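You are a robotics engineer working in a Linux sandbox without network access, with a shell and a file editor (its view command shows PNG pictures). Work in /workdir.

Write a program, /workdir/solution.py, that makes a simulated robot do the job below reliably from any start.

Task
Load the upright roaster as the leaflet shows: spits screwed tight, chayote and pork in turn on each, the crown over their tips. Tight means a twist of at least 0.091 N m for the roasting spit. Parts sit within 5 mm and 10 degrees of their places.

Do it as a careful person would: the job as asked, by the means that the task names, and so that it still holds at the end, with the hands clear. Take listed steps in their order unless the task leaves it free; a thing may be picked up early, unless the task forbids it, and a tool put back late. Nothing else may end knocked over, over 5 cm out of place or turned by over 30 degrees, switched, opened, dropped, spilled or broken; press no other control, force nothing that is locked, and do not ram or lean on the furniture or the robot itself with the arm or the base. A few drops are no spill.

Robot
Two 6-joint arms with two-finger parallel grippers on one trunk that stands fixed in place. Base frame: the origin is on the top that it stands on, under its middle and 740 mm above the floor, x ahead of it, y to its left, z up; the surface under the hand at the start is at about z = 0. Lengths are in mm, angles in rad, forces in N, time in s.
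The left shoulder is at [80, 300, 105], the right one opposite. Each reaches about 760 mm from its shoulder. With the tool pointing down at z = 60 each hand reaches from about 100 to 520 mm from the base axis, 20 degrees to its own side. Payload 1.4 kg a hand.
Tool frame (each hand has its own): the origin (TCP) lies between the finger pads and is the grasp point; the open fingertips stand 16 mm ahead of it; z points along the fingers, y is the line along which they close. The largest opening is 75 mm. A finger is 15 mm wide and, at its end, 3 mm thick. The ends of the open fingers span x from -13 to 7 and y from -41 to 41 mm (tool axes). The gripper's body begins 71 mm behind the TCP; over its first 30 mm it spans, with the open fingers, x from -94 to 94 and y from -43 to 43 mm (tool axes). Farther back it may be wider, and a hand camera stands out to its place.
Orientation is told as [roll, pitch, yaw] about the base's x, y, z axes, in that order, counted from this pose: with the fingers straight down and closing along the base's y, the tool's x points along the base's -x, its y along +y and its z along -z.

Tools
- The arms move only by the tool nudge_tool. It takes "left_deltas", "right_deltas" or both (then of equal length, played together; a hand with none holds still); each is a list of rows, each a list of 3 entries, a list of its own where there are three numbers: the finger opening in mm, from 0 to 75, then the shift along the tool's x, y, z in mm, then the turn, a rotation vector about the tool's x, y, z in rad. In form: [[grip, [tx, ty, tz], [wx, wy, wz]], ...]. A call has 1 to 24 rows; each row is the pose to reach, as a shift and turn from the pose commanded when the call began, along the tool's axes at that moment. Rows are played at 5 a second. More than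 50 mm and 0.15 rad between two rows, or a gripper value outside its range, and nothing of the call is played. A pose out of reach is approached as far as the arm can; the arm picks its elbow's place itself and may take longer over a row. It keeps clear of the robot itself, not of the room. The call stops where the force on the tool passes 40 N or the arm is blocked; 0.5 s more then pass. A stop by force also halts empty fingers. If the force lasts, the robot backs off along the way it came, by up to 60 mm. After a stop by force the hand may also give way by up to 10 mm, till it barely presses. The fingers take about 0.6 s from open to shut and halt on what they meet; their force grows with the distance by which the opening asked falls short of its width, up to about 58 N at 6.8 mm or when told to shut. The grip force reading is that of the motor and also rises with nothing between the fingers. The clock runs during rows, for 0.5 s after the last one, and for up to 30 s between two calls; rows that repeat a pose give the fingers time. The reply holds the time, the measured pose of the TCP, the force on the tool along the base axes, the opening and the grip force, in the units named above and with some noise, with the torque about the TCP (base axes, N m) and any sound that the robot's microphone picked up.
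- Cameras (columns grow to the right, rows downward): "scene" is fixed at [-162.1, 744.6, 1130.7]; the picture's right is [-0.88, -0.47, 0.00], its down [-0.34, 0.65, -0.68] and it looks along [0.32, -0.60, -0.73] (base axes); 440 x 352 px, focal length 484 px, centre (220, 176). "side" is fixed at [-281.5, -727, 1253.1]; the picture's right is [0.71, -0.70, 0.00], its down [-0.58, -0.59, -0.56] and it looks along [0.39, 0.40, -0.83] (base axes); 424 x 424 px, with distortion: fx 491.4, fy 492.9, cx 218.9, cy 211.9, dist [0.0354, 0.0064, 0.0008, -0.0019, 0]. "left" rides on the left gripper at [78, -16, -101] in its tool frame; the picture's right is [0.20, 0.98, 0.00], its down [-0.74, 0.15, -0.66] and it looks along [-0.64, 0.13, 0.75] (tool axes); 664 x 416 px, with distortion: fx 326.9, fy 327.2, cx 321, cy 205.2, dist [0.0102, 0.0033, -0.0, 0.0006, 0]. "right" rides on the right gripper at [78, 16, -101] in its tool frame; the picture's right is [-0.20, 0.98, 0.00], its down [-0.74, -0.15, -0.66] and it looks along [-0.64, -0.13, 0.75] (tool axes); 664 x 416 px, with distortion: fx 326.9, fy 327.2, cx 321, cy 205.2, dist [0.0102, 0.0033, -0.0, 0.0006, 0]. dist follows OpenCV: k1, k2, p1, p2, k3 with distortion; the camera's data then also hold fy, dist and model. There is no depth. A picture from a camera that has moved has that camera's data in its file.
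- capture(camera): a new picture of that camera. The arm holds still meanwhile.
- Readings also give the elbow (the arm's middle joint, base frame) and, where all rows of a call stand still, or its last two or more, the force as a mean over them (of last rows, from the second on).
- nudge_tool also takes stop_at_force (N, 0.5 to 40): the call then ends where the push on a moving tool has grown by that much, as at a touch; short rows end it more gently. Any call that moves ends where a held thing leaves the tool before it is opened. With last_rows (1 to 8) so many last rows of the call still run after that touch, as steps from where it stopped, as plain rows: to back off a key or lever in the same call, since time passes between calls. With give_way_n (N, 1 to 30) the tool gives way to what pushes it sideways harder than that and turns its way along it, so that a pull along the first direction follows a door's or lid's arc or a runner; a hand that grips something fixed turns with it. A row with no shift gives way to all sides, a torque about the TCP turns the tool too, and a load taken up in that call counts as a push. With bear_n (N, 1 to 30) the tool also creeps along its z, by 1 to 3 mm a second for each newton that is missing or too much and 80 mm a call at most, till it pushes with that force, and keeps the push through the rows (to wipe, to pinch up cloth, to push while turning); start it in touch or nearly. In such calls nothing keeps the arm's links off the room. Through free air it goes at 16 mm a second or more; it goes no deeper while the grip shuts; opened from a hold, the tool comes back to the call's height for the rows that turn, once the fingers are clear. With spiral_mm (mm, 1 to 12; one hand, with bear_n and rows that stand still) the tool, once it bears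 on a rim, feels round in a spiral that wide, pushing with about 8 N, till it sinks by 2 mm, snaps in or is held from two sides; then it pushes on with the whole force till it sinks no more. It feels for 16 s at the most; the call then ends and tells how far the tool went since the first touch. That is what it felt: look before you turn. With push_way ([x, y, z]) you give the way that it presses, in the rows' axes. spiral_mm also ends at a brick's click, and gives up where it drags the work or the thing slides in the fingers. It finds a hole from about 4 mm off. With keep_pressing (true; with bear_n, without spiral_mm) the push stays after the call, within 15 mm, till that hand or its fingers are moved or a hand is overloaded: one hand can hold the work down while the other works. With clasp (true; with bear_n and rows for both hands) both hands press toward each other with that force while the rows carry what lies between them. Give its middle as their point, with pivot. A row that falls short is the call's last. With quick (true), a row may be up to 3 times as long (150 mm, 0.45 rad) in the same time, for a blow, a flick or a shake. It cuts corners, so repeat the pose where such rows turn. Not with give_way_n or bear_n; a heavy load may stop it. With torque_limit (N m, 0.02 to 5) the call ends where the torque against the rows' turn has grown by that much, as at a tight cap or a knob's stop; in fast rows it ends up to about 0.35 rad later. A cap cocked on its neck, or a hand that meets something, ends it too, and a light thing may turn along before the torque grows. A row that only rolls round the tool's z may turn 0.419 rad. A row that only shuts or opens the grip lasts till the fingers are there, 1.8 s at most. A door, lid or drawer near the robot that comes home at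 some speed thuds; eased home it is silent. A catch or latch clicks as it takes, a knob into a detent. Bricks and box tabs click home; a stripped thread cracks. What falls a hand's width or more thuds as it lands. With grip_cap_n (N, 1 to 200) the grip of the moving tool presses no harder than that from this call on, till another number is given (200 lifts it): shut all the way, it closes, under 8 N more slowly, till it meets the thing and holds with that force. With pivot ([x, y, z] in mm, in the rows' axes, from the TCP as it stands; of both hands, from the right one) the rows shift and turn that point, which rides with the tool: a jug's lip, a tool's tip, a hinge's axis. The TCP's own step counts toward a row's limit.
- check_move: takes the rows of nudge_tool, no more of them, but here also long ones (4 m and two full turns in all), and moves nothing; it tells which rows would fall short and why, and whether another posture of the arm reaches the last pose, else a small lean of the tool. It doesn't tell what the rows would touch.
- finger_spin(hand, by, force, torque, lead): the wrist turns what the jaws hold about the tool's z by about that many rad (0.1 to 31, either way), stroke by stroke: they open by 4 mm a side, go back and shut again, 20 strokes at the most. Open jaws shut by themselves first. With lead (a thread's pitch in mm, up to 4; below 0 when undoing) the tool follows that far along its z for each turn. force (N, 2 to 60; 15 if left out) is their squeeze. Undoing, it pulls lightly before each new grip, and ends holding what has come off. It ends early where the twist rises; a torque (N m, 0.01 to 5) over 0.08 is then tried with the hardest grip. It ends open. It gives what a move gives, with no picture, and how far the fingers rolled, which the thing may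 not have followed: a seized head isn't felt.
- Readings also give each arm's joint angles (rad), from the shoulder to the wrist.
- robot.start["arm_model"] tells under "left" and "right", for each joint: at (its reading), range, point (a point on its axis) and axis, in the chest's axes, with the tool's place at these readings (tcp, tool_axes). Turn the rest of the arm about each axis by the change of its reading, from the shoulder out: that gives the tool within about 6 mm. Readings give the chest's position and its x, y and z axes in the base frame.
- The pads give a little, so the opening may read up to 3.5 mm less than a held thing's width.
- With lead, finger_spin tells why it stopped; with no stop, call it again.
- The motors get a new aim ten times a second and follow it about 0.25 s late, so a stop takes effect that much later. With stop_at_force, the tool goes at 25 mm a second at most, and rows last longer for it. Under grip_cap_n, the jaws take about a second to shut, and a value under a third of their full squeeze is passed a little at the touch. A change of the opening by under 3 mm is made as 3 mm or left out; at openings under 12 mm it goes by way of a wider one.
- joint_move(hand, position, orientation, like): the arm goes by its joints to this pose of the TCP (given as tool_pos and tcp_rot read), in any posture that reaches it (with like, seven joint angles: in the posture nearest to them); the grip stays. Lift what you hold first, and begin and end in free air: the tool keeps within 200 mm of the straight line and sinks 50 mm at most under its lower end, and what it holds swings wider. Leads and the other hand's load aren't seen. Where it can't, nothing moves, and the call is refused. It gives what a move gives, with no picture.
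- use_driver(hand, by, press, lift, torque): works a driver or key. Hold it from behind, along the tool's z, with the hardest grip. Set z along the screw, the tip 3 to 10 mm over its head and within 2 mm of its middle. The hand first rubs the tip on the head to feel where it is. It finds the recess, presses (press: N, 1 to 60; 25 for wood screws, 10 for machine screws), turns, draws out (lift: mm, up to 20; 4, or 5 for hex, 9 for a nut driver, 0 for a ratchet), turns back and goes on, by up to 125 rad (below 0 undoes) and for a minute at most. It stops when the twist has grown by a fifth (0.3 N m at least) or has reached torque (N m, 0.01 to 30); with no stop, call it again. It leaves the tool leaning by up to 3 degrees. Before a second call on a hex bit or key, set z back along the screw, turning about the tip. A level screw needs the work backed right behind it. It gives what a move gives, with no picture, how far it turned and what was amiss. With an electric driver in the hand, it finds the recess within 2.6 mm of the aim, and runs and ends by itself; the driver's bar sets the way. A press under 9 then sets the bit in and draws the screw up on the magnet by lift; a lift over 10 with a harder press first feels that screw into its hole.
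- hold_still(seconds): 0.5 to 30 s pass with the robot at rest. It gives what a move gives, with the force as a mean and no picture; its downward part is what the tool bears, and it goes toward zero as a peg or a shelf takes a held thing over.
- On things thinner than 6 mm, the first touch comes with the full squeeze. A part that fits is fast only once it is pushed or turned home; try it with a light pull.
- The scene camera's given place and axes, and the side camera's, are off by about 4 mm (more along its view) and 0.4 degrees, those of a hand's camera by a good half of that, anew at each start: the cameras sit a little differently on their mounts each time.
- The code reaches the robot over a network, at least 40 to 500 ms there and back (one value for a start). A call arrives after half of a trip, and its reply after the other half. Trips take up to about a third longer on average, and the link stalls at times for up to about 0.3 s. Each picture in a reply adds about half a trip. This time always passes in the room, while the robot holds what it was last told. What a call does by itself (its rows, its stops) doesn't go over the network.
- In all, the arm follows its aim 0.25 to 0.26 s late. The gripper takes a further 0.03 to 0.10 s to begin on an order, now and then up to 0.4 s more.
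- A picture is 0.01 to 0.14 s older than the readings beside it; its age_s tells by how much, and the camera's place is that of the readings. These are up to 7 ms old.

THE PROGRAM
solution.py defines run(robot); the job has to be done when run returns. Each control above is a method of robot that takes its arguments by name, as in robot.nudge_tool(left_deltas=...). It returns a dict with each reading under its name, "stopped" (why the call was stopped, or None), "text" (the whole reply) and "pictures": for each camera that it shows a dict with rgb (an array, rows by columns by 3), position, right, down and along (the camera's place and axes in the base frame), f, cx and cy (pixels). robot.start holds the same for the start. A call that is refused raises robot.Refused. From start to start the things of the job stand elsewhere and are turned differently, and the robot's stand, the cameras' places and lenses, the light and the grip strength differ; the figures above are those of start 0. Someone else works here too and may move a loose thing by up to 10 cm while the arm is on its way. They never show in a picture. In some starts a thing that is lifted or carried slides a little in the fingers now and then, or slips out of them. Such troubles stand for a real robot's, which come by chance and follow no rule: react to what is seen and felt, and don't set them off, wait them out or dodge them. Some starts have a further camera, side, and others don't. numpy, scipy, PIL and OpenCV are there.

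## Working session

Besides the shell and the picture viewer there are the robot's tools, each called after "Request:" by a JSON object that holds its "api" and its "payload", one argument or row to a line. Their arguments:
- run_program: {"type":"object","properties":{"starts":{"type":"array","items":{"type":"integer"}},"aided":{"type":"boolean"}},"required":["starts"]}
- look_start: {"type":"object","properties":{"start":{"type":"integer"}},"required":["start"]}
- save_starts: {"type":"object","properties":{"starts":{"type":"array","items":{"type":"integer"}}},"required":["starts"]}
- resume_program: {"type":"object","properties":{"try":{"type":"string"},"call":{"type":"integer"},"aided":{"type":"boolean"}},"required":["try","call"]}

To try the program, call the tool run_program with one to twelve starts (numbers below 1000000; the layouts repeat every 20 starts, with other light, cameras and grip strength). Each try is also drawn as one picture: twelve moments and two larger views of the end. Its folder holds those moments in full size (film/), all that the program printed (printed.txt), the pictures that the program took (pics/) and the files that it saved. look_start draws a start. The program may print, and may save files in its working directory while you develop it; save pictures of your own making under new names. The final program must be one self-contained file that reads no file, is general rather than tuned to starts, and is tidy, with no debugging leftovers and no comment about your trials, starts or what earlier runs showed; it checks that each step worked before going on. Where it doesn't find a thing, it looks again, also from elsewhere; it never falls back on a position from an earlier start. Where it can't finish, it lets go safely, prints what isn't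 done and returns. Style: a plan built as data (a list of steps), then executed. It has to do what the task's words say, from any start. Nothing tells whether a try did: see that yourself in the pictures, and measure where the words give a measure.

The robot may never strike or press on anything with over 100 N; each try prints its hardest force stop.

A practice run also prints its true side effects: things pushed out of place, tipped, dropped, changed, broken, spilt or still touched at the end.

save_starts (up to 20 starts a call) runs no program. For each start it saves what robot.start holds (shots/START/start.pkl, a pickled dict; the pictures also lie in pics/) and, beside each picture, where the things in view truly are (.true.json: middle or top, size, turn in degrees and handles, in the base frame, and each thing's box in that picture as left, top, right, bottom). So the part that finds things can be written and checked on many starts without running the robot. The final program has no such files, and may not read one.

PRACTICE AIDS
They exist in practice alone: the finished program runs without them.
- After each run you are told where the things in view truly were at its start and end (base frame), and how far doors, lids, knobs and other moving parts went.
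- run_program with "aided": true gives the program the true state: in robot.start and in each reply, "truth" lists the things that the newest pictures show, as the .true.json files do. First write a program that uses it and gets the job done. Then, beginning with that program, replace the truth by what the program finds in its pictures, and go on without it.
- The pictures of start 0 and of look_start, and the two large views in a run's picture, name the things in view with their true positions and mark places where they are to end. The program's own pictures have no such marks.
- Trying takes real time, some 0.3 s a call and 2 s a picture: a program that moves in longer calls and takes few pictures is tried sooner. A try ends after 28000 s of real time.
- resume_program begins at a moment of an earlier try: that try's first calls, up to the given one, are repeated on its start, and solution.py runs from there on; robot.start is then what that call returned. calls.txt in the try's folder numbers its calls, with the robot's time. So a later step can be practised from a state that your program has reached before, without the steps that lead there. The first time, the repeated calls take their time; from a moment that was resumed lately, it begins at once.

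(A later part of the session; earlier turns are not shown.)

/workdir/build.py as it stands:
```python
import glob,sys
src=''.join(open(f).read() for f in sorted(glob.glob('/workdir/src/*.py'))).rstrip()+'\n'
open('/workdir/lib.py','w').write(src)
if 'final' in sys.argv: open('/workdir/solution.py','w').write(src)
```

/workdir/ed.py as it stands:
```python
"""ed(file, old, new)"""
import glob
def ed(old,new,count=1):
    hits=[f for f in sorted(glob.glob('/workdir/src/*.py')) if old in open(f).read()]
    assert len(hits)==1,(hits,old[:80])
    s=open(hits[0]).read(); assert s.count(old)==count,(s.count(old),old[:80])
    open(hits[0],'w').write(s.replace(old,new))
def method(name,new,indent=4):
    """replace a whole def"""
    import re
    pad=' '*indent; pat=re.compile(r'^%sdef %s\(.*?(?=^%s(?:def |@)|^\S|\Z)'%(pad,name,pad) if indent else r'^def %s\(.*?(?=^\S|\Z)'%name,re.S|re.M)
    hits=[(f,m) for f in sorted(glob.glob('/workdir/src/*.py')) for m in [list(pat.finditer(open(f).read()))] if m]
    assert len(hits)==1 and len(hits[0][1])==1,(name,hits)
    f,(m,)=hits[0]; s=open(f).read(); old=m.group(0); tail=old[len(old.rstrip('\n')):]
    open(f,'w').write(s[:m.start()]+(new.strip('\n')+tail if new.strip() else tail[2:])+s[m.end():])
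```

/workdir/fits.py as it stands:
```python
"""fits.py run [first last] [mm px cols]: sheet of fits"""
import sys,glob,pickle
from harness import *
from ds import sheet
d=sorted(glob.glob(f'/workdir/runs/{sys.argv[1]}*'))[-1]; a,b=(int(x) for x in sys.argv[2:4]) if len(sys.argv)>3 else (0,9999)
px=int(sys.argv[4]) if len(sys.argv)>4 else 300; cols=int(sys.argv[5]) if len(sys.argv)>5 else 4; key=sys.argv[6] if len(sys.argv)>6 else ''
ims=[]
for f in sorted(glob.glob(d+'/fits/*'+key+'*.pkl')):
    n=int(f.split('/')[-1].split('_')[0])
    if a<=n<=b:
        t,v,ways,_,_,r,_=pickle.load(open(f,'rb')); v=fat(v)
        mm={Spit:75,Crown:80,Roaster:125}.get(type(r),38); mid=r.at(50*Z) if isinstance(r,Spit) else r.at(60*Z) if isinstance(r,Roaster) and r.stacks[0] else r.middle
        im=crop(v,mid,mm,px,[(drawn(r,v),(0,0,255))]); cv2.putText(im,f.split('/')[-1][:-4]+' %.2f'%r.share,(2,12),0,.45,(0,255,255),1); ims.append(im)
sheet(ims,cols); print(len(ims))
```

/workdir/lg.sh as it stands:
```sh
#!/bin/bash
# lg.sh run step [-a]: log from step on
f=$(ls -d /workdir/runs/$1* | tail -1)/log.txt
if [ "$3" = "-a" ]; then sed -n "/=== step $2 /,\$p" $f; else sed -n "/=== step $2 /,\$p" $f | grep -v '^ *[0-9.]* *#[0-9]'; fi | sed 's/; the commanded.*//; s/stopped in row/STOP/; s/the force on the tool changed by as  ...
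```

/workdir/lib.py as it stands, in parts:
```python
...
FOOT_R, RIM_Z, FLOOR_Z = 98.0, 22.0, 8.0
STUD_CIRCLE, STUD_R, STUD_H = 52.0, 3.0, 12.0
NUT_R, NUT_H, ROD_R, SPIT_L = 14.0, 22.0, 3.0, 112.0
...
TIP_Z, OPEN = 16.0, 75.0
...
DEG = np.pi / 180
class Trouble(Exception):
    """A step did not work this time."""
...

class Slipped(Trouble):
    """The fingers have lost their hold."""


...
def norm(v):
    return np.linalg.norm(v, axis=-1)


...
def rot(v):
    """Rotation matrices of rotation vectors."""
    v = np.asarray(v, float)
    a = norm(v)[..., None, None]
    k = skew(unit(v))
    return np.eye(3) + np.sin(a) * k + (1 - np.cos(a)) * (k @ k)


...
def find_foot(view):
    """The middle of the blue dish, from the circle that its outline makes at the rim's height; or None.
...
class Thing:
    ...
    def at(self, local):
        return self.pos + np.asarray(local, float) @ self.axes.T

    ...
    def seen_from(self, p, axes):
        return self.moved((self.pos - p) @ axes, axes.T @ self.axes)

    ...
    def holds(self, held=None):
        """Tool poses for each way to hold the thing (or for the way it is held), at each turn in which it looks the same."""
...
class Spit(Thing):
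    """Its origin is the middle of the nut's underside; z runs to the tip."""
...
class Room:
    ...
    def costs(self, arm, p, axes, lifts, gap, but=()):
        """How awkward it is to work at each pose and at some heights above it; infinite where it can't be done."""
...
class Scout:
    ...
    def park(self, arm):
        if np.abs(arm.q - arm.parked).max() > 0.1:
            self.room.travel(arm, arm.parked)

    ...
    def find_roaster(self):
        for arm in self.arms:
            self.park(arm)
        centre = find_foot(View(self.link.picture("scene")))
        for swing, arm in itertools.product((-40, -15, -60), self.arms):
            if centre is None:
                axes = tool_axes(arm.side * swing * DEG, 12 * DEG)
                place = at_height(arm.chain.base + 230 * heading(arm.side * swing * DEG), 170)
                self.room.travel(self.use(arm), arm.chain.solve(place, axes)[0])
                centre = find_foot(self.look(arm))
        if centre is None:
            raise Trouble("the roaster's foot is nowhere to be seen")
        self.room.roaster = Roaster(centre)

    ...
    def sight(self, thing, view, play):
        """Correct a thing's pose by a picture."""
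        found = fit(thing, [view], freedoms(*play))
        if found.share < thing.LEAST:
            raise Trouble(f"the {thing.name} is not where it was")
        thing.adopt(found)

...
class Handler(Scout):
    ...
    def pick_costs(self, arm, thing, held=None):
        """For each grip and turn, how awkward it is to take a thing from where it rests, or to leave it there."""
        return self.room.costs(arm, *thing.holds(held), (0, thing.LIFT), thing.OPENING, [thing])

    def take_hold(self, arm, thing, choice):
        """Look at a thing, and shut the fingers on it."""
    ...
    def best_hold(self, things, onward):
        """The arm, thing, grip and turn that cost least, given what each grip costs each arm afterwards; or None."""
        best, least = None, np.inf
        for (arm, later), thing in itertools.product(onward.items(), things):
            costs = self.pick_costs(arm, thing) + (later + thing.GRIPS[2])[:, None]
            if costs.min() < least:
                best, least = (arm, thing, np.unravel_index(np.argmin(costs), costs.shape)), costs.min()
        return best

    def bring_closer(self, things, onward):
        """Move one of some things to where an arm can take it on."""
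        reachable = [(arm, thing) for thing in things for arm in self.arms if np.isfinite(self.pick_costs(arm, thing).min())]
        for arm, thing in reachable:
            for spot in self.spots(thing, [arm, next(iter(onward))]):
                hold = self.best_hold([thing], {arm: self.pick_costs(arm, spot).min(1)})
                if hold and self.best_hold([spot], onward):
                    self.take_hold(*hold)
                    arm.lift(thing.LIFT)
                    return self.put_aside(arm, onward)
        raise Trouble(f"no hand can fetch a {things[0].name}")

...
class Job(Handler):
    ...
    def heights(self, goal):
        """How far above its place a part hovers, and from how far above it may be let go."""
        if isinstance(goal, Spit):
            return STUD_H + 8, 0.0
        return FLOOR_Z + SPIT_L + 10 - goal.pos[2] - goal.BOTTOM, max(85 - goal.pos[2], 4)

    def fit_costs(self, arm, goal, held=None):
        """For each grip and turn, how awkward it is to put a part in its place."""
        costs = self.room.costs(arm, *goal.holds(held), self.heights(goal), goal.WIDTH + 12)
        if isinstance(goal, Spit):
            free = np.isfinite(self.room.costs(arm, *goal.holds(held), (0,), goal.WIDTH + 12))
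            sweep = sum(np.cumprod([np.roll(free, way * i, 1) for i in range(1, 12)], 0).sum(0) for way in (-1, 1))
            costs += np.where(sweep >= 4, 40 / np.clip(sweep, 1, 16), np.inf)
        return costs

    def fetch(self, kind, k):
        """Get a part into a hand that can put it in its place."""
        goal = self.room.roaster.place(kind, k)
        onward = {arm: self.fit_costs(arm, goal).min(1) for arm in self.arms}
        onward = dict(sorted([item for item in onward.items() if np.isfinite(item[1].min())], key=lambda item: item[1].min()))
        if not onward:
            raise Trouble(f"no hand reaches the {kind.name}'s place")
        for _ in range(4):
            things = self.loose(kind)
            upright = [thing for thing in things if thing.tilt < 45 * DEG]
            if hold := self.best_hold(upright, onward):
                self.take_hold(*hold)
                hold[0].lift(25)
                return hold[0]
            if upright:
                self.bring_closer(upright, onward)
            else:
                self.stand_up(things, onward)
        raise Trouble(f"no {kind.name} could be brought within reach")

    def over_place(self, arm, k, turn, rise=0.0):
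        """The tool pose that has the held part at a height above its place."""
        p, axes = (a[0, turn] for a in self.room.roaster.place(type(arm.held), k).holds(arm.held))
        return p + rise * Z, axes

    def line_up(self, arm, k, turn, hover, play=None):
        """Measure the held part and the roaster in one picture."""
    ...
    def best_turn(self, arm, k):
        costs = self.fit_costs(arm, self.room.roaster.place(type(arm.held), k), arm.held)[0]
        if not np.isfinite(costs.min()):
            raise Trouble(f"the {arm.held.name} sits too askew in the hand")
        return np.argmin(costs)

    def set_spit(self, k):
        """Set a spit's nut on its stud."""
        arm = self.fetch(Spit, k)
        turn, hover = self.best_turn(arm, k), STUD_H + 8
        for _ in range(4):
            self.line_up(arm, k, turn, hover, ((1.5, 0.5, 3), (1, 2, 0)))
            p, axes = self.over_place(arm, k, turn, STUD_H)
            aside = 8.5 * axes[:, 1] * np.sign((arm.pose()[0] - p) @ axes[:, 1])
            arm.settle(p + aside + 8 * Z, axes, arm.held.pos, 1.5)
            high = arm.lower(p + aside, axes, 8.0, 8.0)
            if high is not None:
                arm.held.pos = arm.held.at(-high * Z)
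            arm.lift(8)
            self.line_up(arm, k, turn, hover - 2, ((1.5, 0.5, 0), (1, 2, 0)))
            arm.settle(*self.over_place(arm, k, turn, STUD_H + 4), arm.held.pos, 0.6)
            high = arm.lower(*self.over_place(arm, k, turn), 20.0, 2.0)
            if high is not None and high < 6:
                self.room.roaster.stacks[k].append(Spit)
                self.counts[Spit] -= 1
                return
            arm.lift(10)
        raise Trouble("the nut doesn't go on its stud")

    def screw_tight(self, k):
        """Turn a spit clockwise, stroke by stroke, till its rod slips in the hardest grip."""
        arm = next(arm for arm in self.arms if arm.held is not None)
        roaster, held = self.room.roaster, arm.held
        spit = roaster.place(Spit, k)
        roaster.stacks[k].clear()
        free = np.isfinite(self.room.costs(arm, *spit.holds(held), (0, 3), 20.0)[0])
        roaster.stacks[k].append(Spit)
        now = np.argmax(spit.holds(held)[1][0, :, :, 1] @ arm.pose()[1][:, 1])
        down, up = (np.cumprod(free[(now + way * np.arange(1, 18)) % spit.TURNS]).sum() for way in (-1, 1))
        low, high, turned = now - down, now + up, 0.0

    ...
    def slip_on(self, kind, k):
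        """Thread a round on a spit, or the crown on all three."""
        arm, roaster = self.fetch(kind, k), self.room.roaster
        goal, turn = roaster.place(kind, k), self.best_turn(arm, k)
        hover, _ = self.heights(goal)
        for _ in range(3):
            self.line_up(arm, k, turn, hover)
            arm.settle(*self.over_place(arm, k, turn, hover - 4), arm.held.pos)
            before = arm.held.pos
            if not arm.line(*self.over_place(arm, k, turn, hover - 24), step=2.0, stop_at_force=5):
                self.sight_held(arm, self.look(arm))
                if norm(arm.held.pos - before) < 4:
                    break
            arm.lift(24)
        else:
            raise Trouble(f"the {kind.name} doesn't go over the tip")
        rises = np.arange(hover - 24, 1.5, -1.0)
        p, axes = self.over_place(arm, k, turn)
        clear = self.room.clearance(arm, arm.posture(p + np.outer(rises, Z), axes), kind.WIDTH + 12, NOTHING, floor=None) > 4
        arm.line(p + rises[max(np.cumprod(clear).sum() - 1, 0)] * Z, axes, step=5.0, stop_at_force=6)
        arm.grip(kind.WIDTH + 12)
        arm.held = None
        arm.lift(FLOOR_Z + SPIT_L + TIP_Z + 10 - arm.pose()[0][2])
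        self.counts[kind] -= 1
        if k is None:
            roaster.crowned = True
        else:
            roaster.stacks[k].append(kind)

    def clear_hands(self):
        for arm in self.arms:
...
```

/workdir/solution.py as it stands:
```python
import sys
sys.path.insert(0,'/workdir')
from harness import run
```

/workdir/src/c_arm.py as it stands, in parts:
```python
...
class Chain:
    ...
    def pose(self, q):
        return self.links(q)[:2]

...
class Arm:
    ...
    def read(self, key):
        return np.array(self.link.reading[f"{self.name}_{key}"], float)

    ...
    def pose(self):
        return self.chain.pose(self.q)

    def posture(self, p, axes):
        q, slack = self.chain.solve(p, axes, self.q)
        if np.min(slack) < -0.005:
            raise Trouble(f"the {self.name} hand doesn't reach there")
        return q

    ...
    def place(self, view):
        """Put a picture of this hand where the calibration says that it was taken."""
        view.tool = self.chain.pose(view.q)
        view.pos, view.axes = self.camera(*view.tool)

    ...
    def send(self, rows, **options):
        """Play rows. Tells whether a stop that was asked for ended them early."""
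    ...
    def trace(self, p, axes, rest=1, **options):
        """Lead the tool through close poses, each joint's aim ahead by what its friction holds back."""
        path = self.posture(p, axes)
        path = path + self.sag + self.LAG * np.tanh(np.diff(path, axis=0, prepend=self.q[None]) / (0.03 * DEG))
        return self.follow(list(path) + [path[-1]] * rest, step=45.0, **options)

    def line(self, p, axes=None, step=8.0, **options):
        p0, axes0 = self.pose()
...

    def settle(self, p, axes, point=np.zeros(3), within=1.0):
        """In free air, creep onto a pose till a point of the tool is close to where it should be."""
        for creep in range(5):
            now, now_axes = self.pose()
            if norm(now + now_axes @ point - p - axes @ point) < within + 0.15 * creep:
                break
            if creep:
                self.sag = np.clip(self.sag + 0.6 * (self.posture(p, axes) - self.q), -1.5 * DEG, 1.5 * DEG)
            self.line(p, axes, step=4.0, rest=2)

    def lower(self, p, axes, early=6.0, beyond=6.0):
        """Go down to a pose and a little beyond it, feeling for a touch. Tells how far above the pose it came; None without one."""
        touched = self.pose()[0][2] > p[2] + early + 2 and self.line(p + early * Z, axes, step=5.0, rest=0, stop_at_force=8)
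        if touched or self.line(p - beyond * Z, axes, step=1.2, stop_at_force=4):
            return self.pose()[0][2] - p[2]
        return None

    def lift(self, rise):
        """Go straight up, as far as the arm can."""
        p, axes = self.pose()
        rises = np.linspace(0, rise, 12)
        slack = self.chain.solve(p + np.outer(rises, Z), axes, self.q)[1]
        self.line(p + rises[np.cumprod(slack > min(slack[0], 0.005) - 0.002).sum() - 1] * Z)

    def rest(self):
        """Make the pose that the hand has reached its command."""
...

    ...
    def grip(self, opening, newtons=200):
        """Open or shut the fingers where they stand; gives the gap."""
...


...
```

```bash
cd /workdir; W=140 ./lg.sh 033 1 -a | sed -n '/> pinch/,$p' | grep -v "< sight_held\|> sight\|> peek\|< peek" | sed 's/{.grip_cap_n.: 200}//; s/nudge //; s/stop_at_force/s/'; python3 fits.py 033 0 250 300 4
```

```text
 167.6 > pinch left
 169.4 #103 l 5  p [455.3 236.5 27.7] F [ 2.7 -0.1 -1.1] Tz -0.01 gap 5.8 37.3 
 170.4 #104 l 2  p [455.2 236.5 27.7] F [ 2.4 -0.6 -2. ] Tz 0.01 gap 5.8 38.0 
 171.4 #105 l 2  p [455. 236.7 27.4] F [ 3.5 -0.1 -0.1] Tz 0.01 gap 16.0 0.1 
 173.2 #106 l 5  p [455.2 236.9 27.8] F [ 2.9 -0.7 0. ] Tz 0.02 gap 6.8 4.6 
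 174.2 #107 l 2  p [455.2 236.9 27.8] F [ 3. -0.4 0.6] Tz 0.00 gap 6.8 4.2 
 178.2 #108 l 17 p [401.3 260.3 142.1] F [ 1.5 0.3 -1.4] Tz 0.00 gap 6.8 5.0 
 178.2 lag [ 0.07 0.31 0.14 -0.6 -0.46 0.51] moved [ -1.63 -9.09 -11.26 25.65 0.96 -1.78] sag [-0.02 -0.09 0.05 -0.23 -0.02 -0.09]
 178.2 > straighten left 97.00 1.00
 178.2 fit fits/109_002_spit spit@[386.8 265.3 33.8] tilt9 yaw-22 moved [ 1.1 -0.5 -3.8] turn [-0.2 -1.1 -0. ] share 0.52 
 178.2 > put_aside left {right,left}
 178.2 > best_hold [spit@[190. 14.7 0. ] tilt0 yaw0] {right,left}
 178.2 < best_hold [right,spit@[190. 14.7 0. ] tilt0 yaw0,[5,7]] cpu0.4
 178.2 > lay_down left spit@[190. 14.7 0. ] tilt0 yaw0
 183.1 #110 l 17 p [189.7 21.6 136.6] F [ 1.4 -4.1 -0.1] Tz -0.01 gap 6.8 4.9 
 183.1 lag [ 0.08 -0.06 0.25 0.35 -0.29 -0.24] moved [ 56.07 -17.37 23.38 -14.8 0.04 18.02] sag [0. 0. 0. 0. 0. 0.]
 183.1 fit fits/111_003_spit spit@[187.8 17.5 23.9] tilt1 yaw-60 moved [0.5 0.1 0. ] turn [ 0.3 -0. -0. ] share 0.39 
 183.1 > settle [189.1 16.8 136.4] arr [ 15.5 0.5 110.3] 2.00
 184.5 #112 l 3 p [191.6 20.8 136.3] F [ 1.4 -3.4 0.6] Tz -0.05 gap 6.8 4.3 
 184.5 lag [-0.05 0.48 -0.29 0.72 -0.49 -0.53] moved [-0.21 -0.04 0.1 -0.45 0.13 0.18] sag [0. 0. 0. 0. 0. 0.]
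 184.5 > lower [189.1 16.8 111.4] arr 6.00 10.00
 185.9 #113 l 4 {'s': 8} p [189.5 22.1 118.3] F [ 0.2 -2.3 2.2] Tz -0.03 gap 6.8 4.5 
 185.9 lag [ 0.05 0.18 -0.16 1.06 -0.08 -0.16] moved [ 0.22 -0.39 4.56 -3.99 0.01 0.22] sag [0. 0. 0. 0. 0. 0.]
 187.2 #114 l 15 {'s': 4} p [188.8 21.9 117.6] F [-1.9 2.4 -2.5] Tz 0.00 gap 6.8 4.6 STOP 4 (left hand): touch
 188.1 #115 joint l p [188.8 21.4 117.9] F [ 0.4 1.8 -0.8] Tz 0.01 gap 6.8 4.5 
 188.1 lag [ 0.17 -0.16 -3.59 4.58 -0.13 0.21] moved [ 0.11 0.06 0.02 -0.1 -0.11 -0. ] sag [0. 0. 0. 0. 0. 0.]
 188.1 < lower 5.66 cpu0.0
 188.1 > let_go left
 189.3 #116 l 2  p [188.8 21.4 118. ] F [ 0.3 0. -0.6] Tz 0.00 gap 23.8 0.0 
 191.5 #117 l 8 p [189.2 22.1 167.8] F [-1.2 1.9 -1.1] Tz -0.01 gap 23.8 0.0 
 191.5 lag [ 0.02 -0.36 0.42 -0.66 0.05 0.22] moved [ -0.11 0.75 -12.26 11.4 -0. -0.11] sag [0. 0. 0. 0. 0. 0.]
 191.5 < let_go spit@[187. 16.8 5.6] tilt1 yaw-60 cpu0.0
 191.5 > loose Spit
 191.5 < loose [spit@[321.9 317.4 24. ] tilt96 yaw21,spit@[395.1 471.3 24.2] tilt97 yaw171,spit@[187. 16.8 0. ] tilt0 yaw0] cpu0.0
 191.5 > best_hold [spit@[187. 16.8 0. ] tilt0 yaw0] {right,left}
 191.5 < best_hold [right,spit@[187. 16.8 0. ] tilt0 yaw0,[5,7]] cpu0.4
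 191.5 > take_hold right spit@[187. 16.8 0. ] tilt0 yaw0 [5,7]
 196.5 #118 l 20 p [189.6 488.7 150.5] F [1.1 1.2 1.6] Tz 0.01 gap 23.8 0.1 
 196.5 lag [ 0.25 0.06 -0.19 0.52 0.46 0.63] moved [-119.65 -23.03 26.49 -9.5 0.12 -6.48] sag [0. 0. 0. 0. 0. 0.]
 201.8 #119 r 23 p [184.6 12. 143.6] F [0.4 0.5 0. ] Tz 0.00 gap 75.1 0.0 
 201.8 lag [ 0.93 -0.76 0.47 0.61 -0.87 0.82] moved [124.16 23.19 -21.33 -2.03 -1.54 -3.49] sag [0. 0. 0. 0. 0. 0.]
 201.8 fit fits/120_004_spit spit@[189.5 14.5 0. ] tilt0 yaw0 moved [ 2.6 -2.4 0. ] turn [0. 0. 0.] share 0.43 
 203.3 #121 r 3 p [187.5 11.3 143. ] F [-0.3 -1.4 -2.4] Tz -0.04 gap 23.8 0.1 
 203.3 lag [ 0.98 -0.31 0.04 0.69 -0.73 1.25] moved [-0.5 0.2 -0.1 0.02 -0.01 -0.1 ] sag [0. 0. 0. 0. 0. 0.]
 203.3 > settle [188.7 12. 139.7] arr [ 0. 0. 10.] 1.50
 204.9 #122 r 5 p [188.3 11. 141.8] F [-2. -2.7 -1.3] Tz -0.04 gap 23.8 0.0 
 204.9 lag [ 1. -0.5 0.41 0.86 -1.12 1.2 ] moved [-0.03 -0.03 0.32 -0.29 0.09 -0.53] sag [0. 0. 0. 0. 0. 0.]
 206.5 #123 r 5 p [194.3 12.1 142.1] F [-0.8 -1.5 -1.8] Tz 0.01 gap 23.8 0.1 
 206.5 lag [ 0.95 -0.61 0.57 0.46 -1.2 0.89] moved [-0.62 0.1 -0.13 -0.64 0.3 -0.75] sag [-0.57 0.2 -0.21 -0.24 0.38 -0.43]
 207.8 #124 r 3 p [196. 11.6 141.7] F [1.3 1.6 0.1] Tz 0.00 gap 23.8 0.1 
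 207.8 lag [ 0.91 -0.62 0.63 -0.56 -1.26 0.11] moved [-0.23 0.14 -0.08 0.04 0.14 0.05] sag [-0.77 0.35 -0.35 -0.09 0.59 -0.42]
 207.8 > lower [188.7 12. 89.7] arr 5.00 0.00
 210.2 #125 r 9 {'s': 8} p [194.2 11.4 97.1] F [-0.2 -0.9 0.8] Tz 0.07 gap 23.8 0.0 
 210.2 lag [ 1.06 -0.54 0.14 1. -0.98 0.34] moved [ 0.32 0.34 9.7 -9.54 0.17 0.19] sag [-0.77 0.35 -0.35 -0.09 0.59 -0.42]
 212.1 #126 r 6 {'s': 4} p [195.8 11.4 91.3] F [ 0.1 0.7 -0.1] Tz -0.01 gap 23.8 0.1 
 212.1 lag [ 0.83 -0.26 0.03 1. -0.91 0.68] moved [-0.27 0.38 0.86 -1.12 -0.06 -0.04] sag [-0.77 0.35 -0.35 -0.09 0.59 -0.42]
 214.1 #127 r 6  p [195.5 11.2 90.6] F [ 0.1 0.1 -0.3] Tz -0.06 gap 6.1 49.8 
 215.7 #128 r 5 p [194.7 9.9 115.1] F [ 0.2 0.7 -2.3] Tz -0.04 gap 6.1 50.0 
 215.7 lag [ 0.92 -0.05 0.39 -0.02 -0.47 0.66] moved [ 0.06 -0.34 -5.2 5.94 0.03 -0.06] sag [-0.77 0.35 -0.35 -0.09 0.59 -0.42]
 215.7 < fetch right cpu2.9
 215.7 > best_turn right 0
 215.7 < best_turn 6 cpu0.0
 215.7 > line_up right 0 6 20.00 [[1.50,0.50,3],[1,2,0]]
 218.3 #129 r 10 p [388.4 -9.5 149.1] F [-3.8 -2.9 -3.5] Tz -0.01 gap 6.1 49.8 
 218.3 lag [ 0.62 -1.58 3.44 -1.74 -0.02 0.2 ] moved [-25.29 27.7 -47.81 20.31 -0.24 0.58] sag [0. 0. 0. 0. 0. 0.]
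 218.3 fit fits/130_005_spit spit@[385.4 -6.4 62.7] tilt1 yaw-26 moved [-0.4 -0.6 2.5] turn [ 0.7 -0.5 -0. ] share 0.60 
 218.3 fit fits/130_006_roast roast@[387. 44. 0.] tilt0 yaw-86 moved [-1.6 -0.7 0. ] turn [0. 0. 0.1] share 0.75 vs truth [ 0. -2. 0.] tilt0
 218.3 > settle [383.1 -2.9 114. ] arr [18.5 -0.4 84. ] 1.50
 221.5 #131 r 11 p [379.6 -1.1 113.2] F [0.4 1.3 0.3] Tz 0.05 gap 6.1 50.2 
 221.5 lag [ 0.73 -0.83 1.56 0.12 -0.73 -0.03] moved [ 1.53 -1.58 10.99 -8.21 0.21 1.41] sag [0. 0. 0. 0. 0. 0.]
 223.1 #132 r 5 p [384.1 -4.3 113.8] F [-2.6 -1.3 -1.3] Tz 0.00 gap 6.1 50.0 
 223.1 lag [ 0.64 -1.22 2.35 -0.86 -0.9 0.83] moved [-0.66 0.22 -0.49 0.15 0.02 -0.36] sag [-0.47 0.48 -1.02 0.21 0.17 -0.27]
 224.5 #133 r 4 p [386. -3.3 112.9] F [-2.7 -2.3 -3. ] Tz -0.03 gap 6.1 50.4 
 224.5 lag [ 0.68 -0.97 2.06 -0.8 -0.98 0.64] moved [-0.03 0.59 -0.77 0.17 0.07 -0.19] sag [-0.54 0.82 -1.5 0.32 0.32 -0.32]
 225.7 #134 r 3 p [386.3 -3.6 113.2] F [-1. -1.7 -1.3] Tz -0.01 gap 6.1 50.4 
 225.7 lag [ 0.72 -0.87 2.24 -0.81 -0.95 -0.18] moved [-0.02 -0.14 0.18 -0.16 0.14 0.15] sag [-0.6 0.82 -1.5 0.33 0.43 -0.25]
 227.0 #135 r 3 p [385.7 -5. 111.5] F [ 0.9 0.4 -0.5] Tz 0.02 gap 6.1 49.8 
 227.0 lag [ 0.73 -1.02 2.35 -0.84 -0.84 0.71] moved [-0.04 0.16 0.11 0.24 0.09 -0.05] sag [-0.64 0.89 -1.5 0.44 0.45 -0.28]
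 227.0 > lower [383.1 -2.9 106. ] arr 8.00 8.00
 228.4 #136 r 12 {'s': 4} p [383.8 -5.5 109.1] F [2.7 2.9 4.6] Tz 0.01 gap 6.1 50.3 STOP 4 (right hand): touch
 229.2 #137 joint r p [383.9 -5.5 109.1] F [0.6 1.5 0.3] Tz 0.00 gap 6.1 50.0 
 229.2 lag [ 0.68 -0.52 -1.36 3.46 -0.52 0.21] moved [ 0.05 -0.47 1.32 -0.72 -0.15 0.05] sag [-0.64 0.89 -1.5 0.44 0.45 -0.28]
 229.2 < lower 2.09 cpu0.0
 230.2 #138 r 2 p [390.1 -8.2 116.3] F [-2.9 -2.1 -3. ] Tz 0.03 gap 6.1 50.3 
 230.2 lag [-0.04 -0.18 0.37 -0.53 -0.26 0.32] moved [-0.74 1.28 -3.78 2.48 0.11 -0.27] sag [-0.64 0.89 -1.5 0.44 0.45 -0.28]
 230.2 > line_up right 0 6 18.00 [[1.50,0.50,0],[1,2,0]]
 231.7 #139 r 4 p [392.9 -10.5 150.3] F [-3.2 -2.9 -2.8] Tz -0.01 gap 6.1 49.8 
 231.7 lag [ 0.02 -0.93 1.54 -0.91 0.1 0.55] moved [ -0.5 1.87 -11.16 8.09 -0.19 -0.35] sag [0. 0. 0. 0. 0. 0.]
 231.7 fit fits/140_007_spit spit@[391.1 -7. 61.6] tilt1 yaw-27 moved [1.2 1.1 0. ] turn [ 0.8 -0.6 0. ] share 0.59 
 231.7 fit fits/140_008_roast roast@[388.4 42.7 0. ] tilt0 yaw-86 moved [ 1.3 -1.3 0. ] turn [0. 0. 0.] share 0.75 vs truth [ 1.4 -3.3 0. ] 
 231.7 > settle [390.1 -10.1 112.1] arr [17.4 -0.4 86.4] 0.60
 235.1 #141 r 12 p [394. -9.9 111.5] F [3. 1.6 1.6] Tz -0.02 gap 6.1 49.5 
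 235.1 lag [ 0.13 0.12 0.13 0.32 -0.09 0.6 ] moved [ 0.07 -1.2 11.15 -8.47 0.15 -0.52] sag [0. 0. 0. 0. 0. 0.]
 236.3 #142 r 3 p [394.8 -10.9 115.7] F [-4. -2.5 -2.7] Tz -0.06 gap 6.1 49.8 
 236.3 lag [ 0.03 0.27 -0.48 0.14 0.39 0.54] moved [-0.21 0.03 -1.02 0.83 -0.16 -0.15] sag [-0.07 -0.03 -0.15 0.09 -0.04 -0.08]
 237.5 #143 r 3 p [395.1 -10.6 112.6] F [0.9 1.7 0.2] Tz -0.03 gap 6.1 49.5 
 237.5 lag [-0.04 0.23 -0.31 0.66 -0.35 -0.06] moved [ 0.09 -0.1 0.88 -0.81 0.26 0.14] sag [-0.01 -0.08 0.3 -0.33 0.03 -0.07]
 237.5 > lower [390.1 -10.1 96.1] arr 20.00 2.00
 240.3 #144 r 16 {'s': 4} p [393.1 -11. 100.3] F [ 0.7 0.3 -0.4] Tz -0.02 gap 6.1 50.1 STOP 11 (right hand): touch
 241.1 #145 joint r p [393.1 -11. 100.2] F [ 0.5 -0.2 -1. ] Tz -0.01 gap 6.1 50.1 
 241.1 lag [ 0.07 0.59 -2.25 2.8 0.21 0.21] moved [ 0.11 -0.42 3.54 -2.54 -0.06 -0.01] sag [-0.01 -0.08 0.3 -0.33 0.03 -0.07]
 241.1 < lower 3.13 cpu0.0
 241.1 < set_spit None cpu3.7
 241.1 === step 2 screw spit 1 tight call 145
 241.1 > screw_tight 0
 244.5 #146 r 14 p [392.9 -9.9 121.6] F [-2.6 -2.4 -2. ] Tz 0.03 gap 6.1 50.3 
 244.5 lag [-0.01 -0.33 0.38 -0.55 -0.44 -0.64] moved [ -0.73 3.24 -10.72 12.54 11.12 58.28] sag [-0.01 -0.08 0.3 -0.33 0.03 -0.07]
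 245.7 #147 r 2  p [393.7 -10.1 121.9] F [-1.9 -1.9 -1.8] Tz 0.04 gap 18.0 0.2 
 251.3 #148 r 24 p [397. -9.6 120.3] F [2.9 1. 1.3] Tz -0.02 gap 18.0 0.0 
 252.6 #149 r 3 p [397.4 -9.6 121.2] F [1.7 1.6 1.4] Tz -0.01 gap 18.0 0.1 
 252.6 lag [-0.05 -0.37 0.54 -0.72 0.46 0.88] moved [ 1.06 -0.65 1.25 0.18 -21.88 -117.47] sag [-0.01 -0.08 0.3 -0.33 0.03 -0.07]
 254.6 #150 r 6  p [397.3 -9.4 120.7] F [ 0.9 -0.3 0.7] Tz -0.03 gap 0.0 37.1 
 254.6 < screw_tight TROUBLE the spit is no longer between the fingers
 254.6 > recover
 255.8 #151 l 2  p [189.6 488.5 150.4] F [0.4 0. 1.1] Tz 0.01 gap 33.7 0.1 
 257.6 #152 l 6 p [190.8 487.6 189.7] F [-0.7 -1.2 -2. ] Tz -0.04 gap 33.7 0.1 
 257.6 lag [ 0.42 -0.17 0.31 -0.46 0.17 0.22] moved [ 0.46 1.86 -10.58 8.89 0.2 0.33] sag [0. 0. 0. 0. 0. 0.]
 258.8 #153 r 2  p [397.3 -9. 120.9] F [-1.2 -0.8 -1.3] Tz -0.01 gap 9.9 0.1 
 259.8 #154 r 2 p [397.4 -9. 124.8] F [-3.4 -2.6 -1. ] Tz 0.03 gap 9.9 0.1 
 259.8 lag [ 0.05 -0.18 -0.05 -0.26 0.04 0.26] moved [ 0.01 0.28 -1.4 1.01 0.05 0.03] sag [-0.01 -0.08 0.3 -0.33 0.03 -0.07]
 259.8 > look_round [392. -11.2 0. ]
 261.2 #155 l 4 p [188. 486.8 149.5] F [1.2 2.2 0.6] Tz 0.06 gap 74.5 0.0 
 261.2 lag [ 0.19 -0.03 0.07 0.86 0.48 0.74] moved [-0.53 -1.91 10.81 -8.62 -0.18 -0.24] sag [0. 0. 0. 0. 0. 0.]
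 266.5 #156 r 19 p [337.9 -52.4 179.4] F [-0.7 0.3 -1.2] Tz 0.01 gap 75.1 0.0 
 266.5 lag [-0.05 0.17 -0.28 0.25 0.46 -0.66] moved [-11.89 -19.96 23.1 -5.86 -6.64 103.64] sag [0. 0. 0. 0. 0. 0.]
 269.3 #158 r 10 p [360. -61.3 264.2] F [2.2 0.6 0.8] Tz 0.01 gap 75.1 0.0 
 269.3 lag [-0.01 0.19 0.03 0.1 0.66 -0.86] moved [ -9.46 -9.54 1. -0.48 -11.73 41.21] sag [0. 0. 0. 0. 0. 0.]
 271.2 #160 r 6 p [250.8 -50.9 218.8] F [3.2 0.9 1.2] Tz 0.04 gap 75.1 0.1 
 271.2 lag [ 0.49 -0.27 0.31 0.16 -0.25 0.22] moved [ 12.78 -13.17 21.47 -1.61 6.72 1.54] sag [0. 0. 0. 0. 0. 0.]
 271.2 > restock [view157,view159,view161] [392. -11.2 0. ] 130.00
 271.2 stock spit@[418.2 24.5 21.7] tilt96 yaw137 share 0.49 
 271.2 < restock None cpu3.9
 271.2 < look_round None cpu4.9
 271.2 < recover None cpu4.9
8
```

```bash
cd /workdir; python3 - <<'E'
from ed import *
ed('''        for arm in self.arms:
            self.park(arm)
        centre = find_foot(''','''        for arm in self.arms:
            arm.rest()
            self.park(arm)
        centre = find_foot(''')
method('settle','''
    def settle(self, p, axes, point=np.zeros(3), within=1.0):
        """In free air, creep onto a pose till a point of the tool is close to where it should be; its height matters less."""
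        for creep in range(6):
            now, now_axes = self.pose()
            error = now + now_axes @ point - p - axes @ point
            if norm(error * [1, 1, 0.25]) < within + 0.1 * creep:
                break
            if creep:
                self.sag = np.clip(self.sag + 0.4 * (self.posture(p, axes) - self.q), -DEG, DEG)
            self.line(p + np.clip(error[2], -1.5, 1.5) * (creep > 0) * Z, axes, step=4.0)
        return error
''')
method('fit_costs','''
    def fit_costs(self, arm, goal, held=None):
        """For each grip and turn, how awkward it is to put a part in its place."""
        return self.room.costs(arm, *goal.holds(held), self.heights(goal), goal.WIDTH + 12)
''')
method('set_spit','''
    def set_spit(self, k):
        """Set a spit's nut on its stud. A touch on the stud's top first tells how far down the nut is held."""
        arm = self.fetch(Spit, k)
        turn, hover = self.best_turn(arm, k), STUD_H + 8
        for _ in range(4):
            self.line_up(arm, k, turn, hover, ((1.5, 0.5, 3), (1, 2, 0)))
            p, axes = self.over_place(arm, k, turn, STUD_H)
            aside = 8.5 * axes[:, 1] * np.sign((arm.pose()[0] - p) @ axes[:, 1])
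            arm.settle(p + aside + 8 * Z, axes, arm.held.pos, 1.5)
            high = arm.lower(p + aside, axes, 8.0, 8.0)
            if high is not None:
                arm.held.pos = arm.held.at(-high * Z)
            arm.lift(8)
            self.line_up(arm, k, turn, hover - 2, ((1.5, 0.5, 0), (1, 2, 0)))
            arm.settle(*self.over_place(arm, k, turn, STUD_H + 4), arm.held.pos, 0.6)
            p, axes = self.over_place(arm, k, turn)
            if (arm.lower(p, axes, 20.0, 1.0) or 0) > 6:
                arm.feel_in(5)
            if arm.pose()[0][2] - p[2] < 6:
                self.mount(arm, k)
                return
            arm.lift(10)
        raise Trouble("the nut doesn't go on its stud")

    def mount(self, arm, k):
        """Leave the held part on the roaster."""
        kind = type(arm.held)
        arm.grip(kind.WIDTH + 14)
        arm.held = None
        self.room.roaster.stacks[k].append(kind)
        self.counts[kind] -= 1
        arm.lift(FLOOR_Z + SPIT_L + TIP_Z + 10 - arm.pose()[0][2])
''')
method('screw_tight','''
    def stroke_room(self, arm, spit, held=None):
        """For each grip and turn, how many more turns the hand can pass through clockwise, and counter-clockwise."""
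        free = np.isfinite(self.room.costs(arm, *spit.holds(held), (0,), 20.0))
        return [np.cumprod([np.roll(free, way * i, 1) for i in range(1, 19)], 0).sum(0) for way in (1, -1)]

    def screw_tight(self, k):
        """Turn a spit clockwise, stroke by stroke, till its rod slips in the hardest grip."""
        roaster = self.room.roaster
        if not roaster.stacks[k]:
            self.set_spit(k)
        spit = Spit(roaster.at(roaster.STUDS[k]) + 2 * Z, roaster.axes)
        sweeps = {arm: sum(self.stroke_room(arm, spit)) for arm in self.arms}
        hold = self.best_hold([spit], {arm: np.where(n >= 4, 60 / np.clip(n, 1, 18), np.inf) for arm, n in sweeps.items()})
        if hold is None:
            raise Trouble("no hand has room to turn the spit")
        arm, _, (grip, now) = hold
        try:
            self.take_hold(*hold)
        except Missing:
            roaster.stacks[k].clear()
            self.counts[Spit] += 1
            raise
        held, arm.held = spit.seen_from(*(a[grip, now] for a in spit.holds())), None
        ahead, behind = (n[0, now] for n in self.stroke_room(arm, spit, held))
        low, high, turned, twists = now - ahead, now + behind, 0.0, []

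        def sweep(first, last, sink, **options):
            t = np.linspace(0, 1, 2 + int(1.5 * abs(last - first)))[1:, None]
            turns = spit.axes @ rot((first + t * (last - first)) * 10 * DEG * Z) @ held.axes.T
            arm.trace(spit.pos - sink * t * Z - turns @ held.pos, turns, **options)

        while turned < 5 * 360:
            sweep(now, low, 1.0)
            turned += 10 * (now - low)
            twists.append(-arm.read("ft_torque")[2])
            print(turned, twists[-1])
            arm.grip(18)
            sweep(low, high, 0.0)
            now = high
            if abs(arm.grip(0) - spit.WIDTH) > 2:
                raise Trouble("the spit is no longer between the fingers")
        arm.grip(20)
        arm.lift(FLOOR_Z + SPIT_L + TIP_Z + 10 - arm.pose()[0][2])
''')
ed("costs = self.pick_costs(arm, thing) + (later + thing.GRIPS[2])[:, None]","costs = self.pick_costs(arm, thing) + later + thing.GRIPS[2][:, None]")
ed("{arm: self.fit_costs(arm, goal).min(1) for arm in self.arms}","{arm: self.fit_costs(arm, goal).min(1, keepdims=True) for arm in self.arms}")
ed("{arm: self.pick_costs(arm, spot).min(1)}","{arm: self.pick_costs(arm, spot).min(1, keepdims=True)}")
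ed('''class Slipped(Trouble):''','''class Missing(Trouble):
    """A thing is not where it was."""


class Slipped(Trouble):''')
ed('''raise Trouble(f"the {thing.name} is not where it was")''','''raise Missing(f"the {thing.name} is not where it was")''')
ed('''    def lift(self, rise):''','''    def feel_in(self, width):
        """Bear down on a rim and feel round for the hole."""
        self.send([[float(self.opening), [0, 0, 0], [0, 0, 0]]] * 3, bear_n=8, spiral_mm=width,
                  push_way=(-self.pose()[1][2]).tolist())
        self.rest()

    def lift(self, rise):''')
ed('''        arm.grip(kind.WIDTH + 12)
        arm.held = None
        arm.lift(FLOOR_Z + SPIT_L + TIP_Z + 10 - arm.pose()[0][2])
        self.counts[kind] -= 1
        if k is None:
            roaster.crowned = True
        else:
            roaster.stacks[k].append(kind)
''','''        self.mount(arm, k)
''')
ed('''        self.room.roaster.stacks[k].append(kind)
        self.counts[kind] -= 1
        arm.lift(''','''        if k is None:
            self.room.roaster.crowned = True
        else:
            self.room.roaster.stacks[k].append(kind)
        self.counts[kind] -= 1
        arm.lift(''')
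ed("arm, roaster = self.fetch(kind, k), self.room.roaster\n        goal, turn = roaster.place(kind, k)","arm = self.fetch(kind, k)\n        goal, turn = self.room.roaster.place(kind, k)")
E
python3 build.py; python3 -c "import harness"; echo '{"tries":2,"stock":1}' > cfg.json
```

```text
(no output)
```

Request:
{"api": "run_program", "payload": {
  "starts": [22,23],
  "aided": true
}}

```text
start 22: the program ran to its end; ended at 475 s after 253 calls; force stops 0; side effects: none; picture: runs/034_start22/film.png
truly, at the start (base frame, mm): roaster foot middle [387.0, 46.0, 11.0], turned -176.0 degrees; chayote round middle [238.0, 475.0, 19.0], turned -25.0 degrees; pork round middle [199.0, -327.0, 19.0], turned 166.0 degrees; chayote round middle [253.0, 351.0, 19.0], turned 149.0 degrees; pork round middle [324.0, -160.0, 19.0], turned -90.0 degrees; chayote round middle [165.0, 412.0, 9.0], turned 106.0 degrees; pork round middle [158.0, -207.0, 9.0], turned -154.0 degrees; chayote round middle [258.0, 273.0, 19.0], turned 103.0 degrees; pork round middle [393.0, -180.0, 19.0], turned -105.0 degrees; chayote round middle [180.0, 194.0, 9.0], turned 2.0 degrees; pork round middle [291.0, -361.0, 19.0], turned -172.0 degrees; chayote round middle [188.0, 258.0, 15.0], turned 63.0 degrees; pork round middle [355.0, -312.0, 19.0], turned 37.0 degrees; roaster crown middle [509.0, -249.0, 25.0], turned -135.0 degrees; roasting spit middle [340.0, 481.0, 15.0], turned 128.0 degrees; roasting spit middle [371.0, 336.0, 20.0], turned 81.0 degrees
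truly, at the end (base frame, mm): roaster foot middle [386.0, 35.0, 11.0], turned -175.0 degrees; chayote round middle [238.0, 475.0, 19.0], turned -25.0 degrees; pork round middle [199.0, -327.0, 19.0], turned 166.0 degrees; chayote round middle [253.0, 351.0, 19.0], turned 149.0 degrees; pork round middle [324.0, -160.0, 19.0], turned -90.0 degrees; chayote round middle [165.0, 412.0, 9.0], turned 106.0 degrees; pork round middle [158.0, -207.0, 9.0], turned -154.0 degrees; chayote round middle [258.0, 273.0, 19.0], turned 103.0 degrees; pork round middle [393.0, -180.0, 19.0], turned -105.0 degrees; chayote round middle [180.0, 194.0, 9.0], turned 2.0 degrees; pork round middle [291.0, -361.0, 19.0], turned -172.0 degrees; chayote round middle [188.0, 258.0, 15.0], turned 63.0 degrees; pork round middle [355.0, -312.0, 19.0], turned 37.0 degrees; roaster crown middle [509.0, -249.0, 25.0], turned -135.0 degrees; roasting spit middle [340.0, 481.0, 15.0], turned 128.0 degrees; roasting spit middle [288.0, -65.0, 56.0], turned 72.0 degrees
set spit 1 on its stud: the right hand was stopped: stopped in row 3 (right hand): it sank and bears again, or is held from two sides; the commanded pose is now the measured one
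screw spit 1 tight: the right hand doesn't reach there
screw spit 1 tight: the right hand doesn't reach there
FAILED at 2 screw spit 1 tight
end t=475 cpu=49

start 23: the program ran to its end; ended at 364 s after 193 calls; force stops 0; side effects: none; picture: runs/034_start23/film.png
truly, at the start (base frame, mm): roaster foot middle [335.0, -100.0, 11.0], turned -91.0 degrees; chayote round middle [281.0, 340.0, 15.0], turned 161.0 degrees; pork round middle [236.0, -377.0, 19.0], turned 75.0 degrees; chayote round middle [174.0, 118.0, 9.0], turned 90.0 degrees; pork round middle [324.0, -310.0, 19.0], turned -90.0 degrees; chayote round middle [239.0, 171.0, 19.0], turned -77.0 degrees; pork round middle [248.0, -499.0, 19.0], turned 140.0 degrees; chayote round middle [260.0, 96.0, 19.0], turned 17.0 degrees; pork round middle [324.0, -390.0, 19.0], turned -90.0 degrees; chayote round middle [156.0, 202.0, 9.0], turned -59.0 degrees; pork round middle [172.0, -520.0, 9.0], turned 13.0 degrees; chayote round middle [322.0, 184.0, 19.0], turned 8.0 degrees; pork round middle [388.0, -469.0, 19.0], turned 28.0 degrees; roaster crown middle [438.0, -346.0, 25.0], turned -59.0 degrees; roasting spit middle [446.0, 181.0, 20.0], turned 83.0 degrees; roasting spit middle [357.0, 309.0, 20.0], turned 93.0 degrees
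truly, at the end (base frame, mm): roaster foot middle [336.0, -100.0, 11.0], turned -92.0 degrees; chayote round middle [281.0, 340.0, 15.0], turned 161.0 degrees; pork round middle [236.0, -377.0, 19.0], turned 75.0 degrees; chayote round middle [174.0, 118.0, 9.0], turned 90.0 degrees; pork round middle [324.0, -310.0, 19.0], turned -90.0 degrees; chayote round middle [239.0, 171.0, 19.0], turned -77.0 degrees; pork round middle [248.0, -499.0, 19.0], turned 140.0 degrees; chayote round middle [260.0, 96.0, 19.0], turned 17.0 degrees; pork round middle [324.0, -390.0, 19.0], turned -90.0 degrees; chayote round middle [156.0, 202.0, 9.0], turned -59.0 degrees; pork round middle [172.0, -520.0, 9.0], turned 13.0 degrees; chayote round middle [322.0, 184.0, 19.0], turned 8.0 degrees; pork round middle [388.0, -469.0, 19.0], turned 28.0 degrees; roaster crown middle [438.0, -346.0, 25.0], turned -59.0 degrees; roasting spit middle [446.0, 181.0, 20.0], turned 82.0 degrees; roasting spit middle [388.0, -101.0, 66.0], turned -124.0 degrees
140.0 -0.04
screw spit 1 tight: the right hand doesn't reach there
140.0 -0.03
screw spit 1 tight: the right hand doesn't reach there
FAILED at 2 screw spit 1 tight
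end t=364 cpu=40
```

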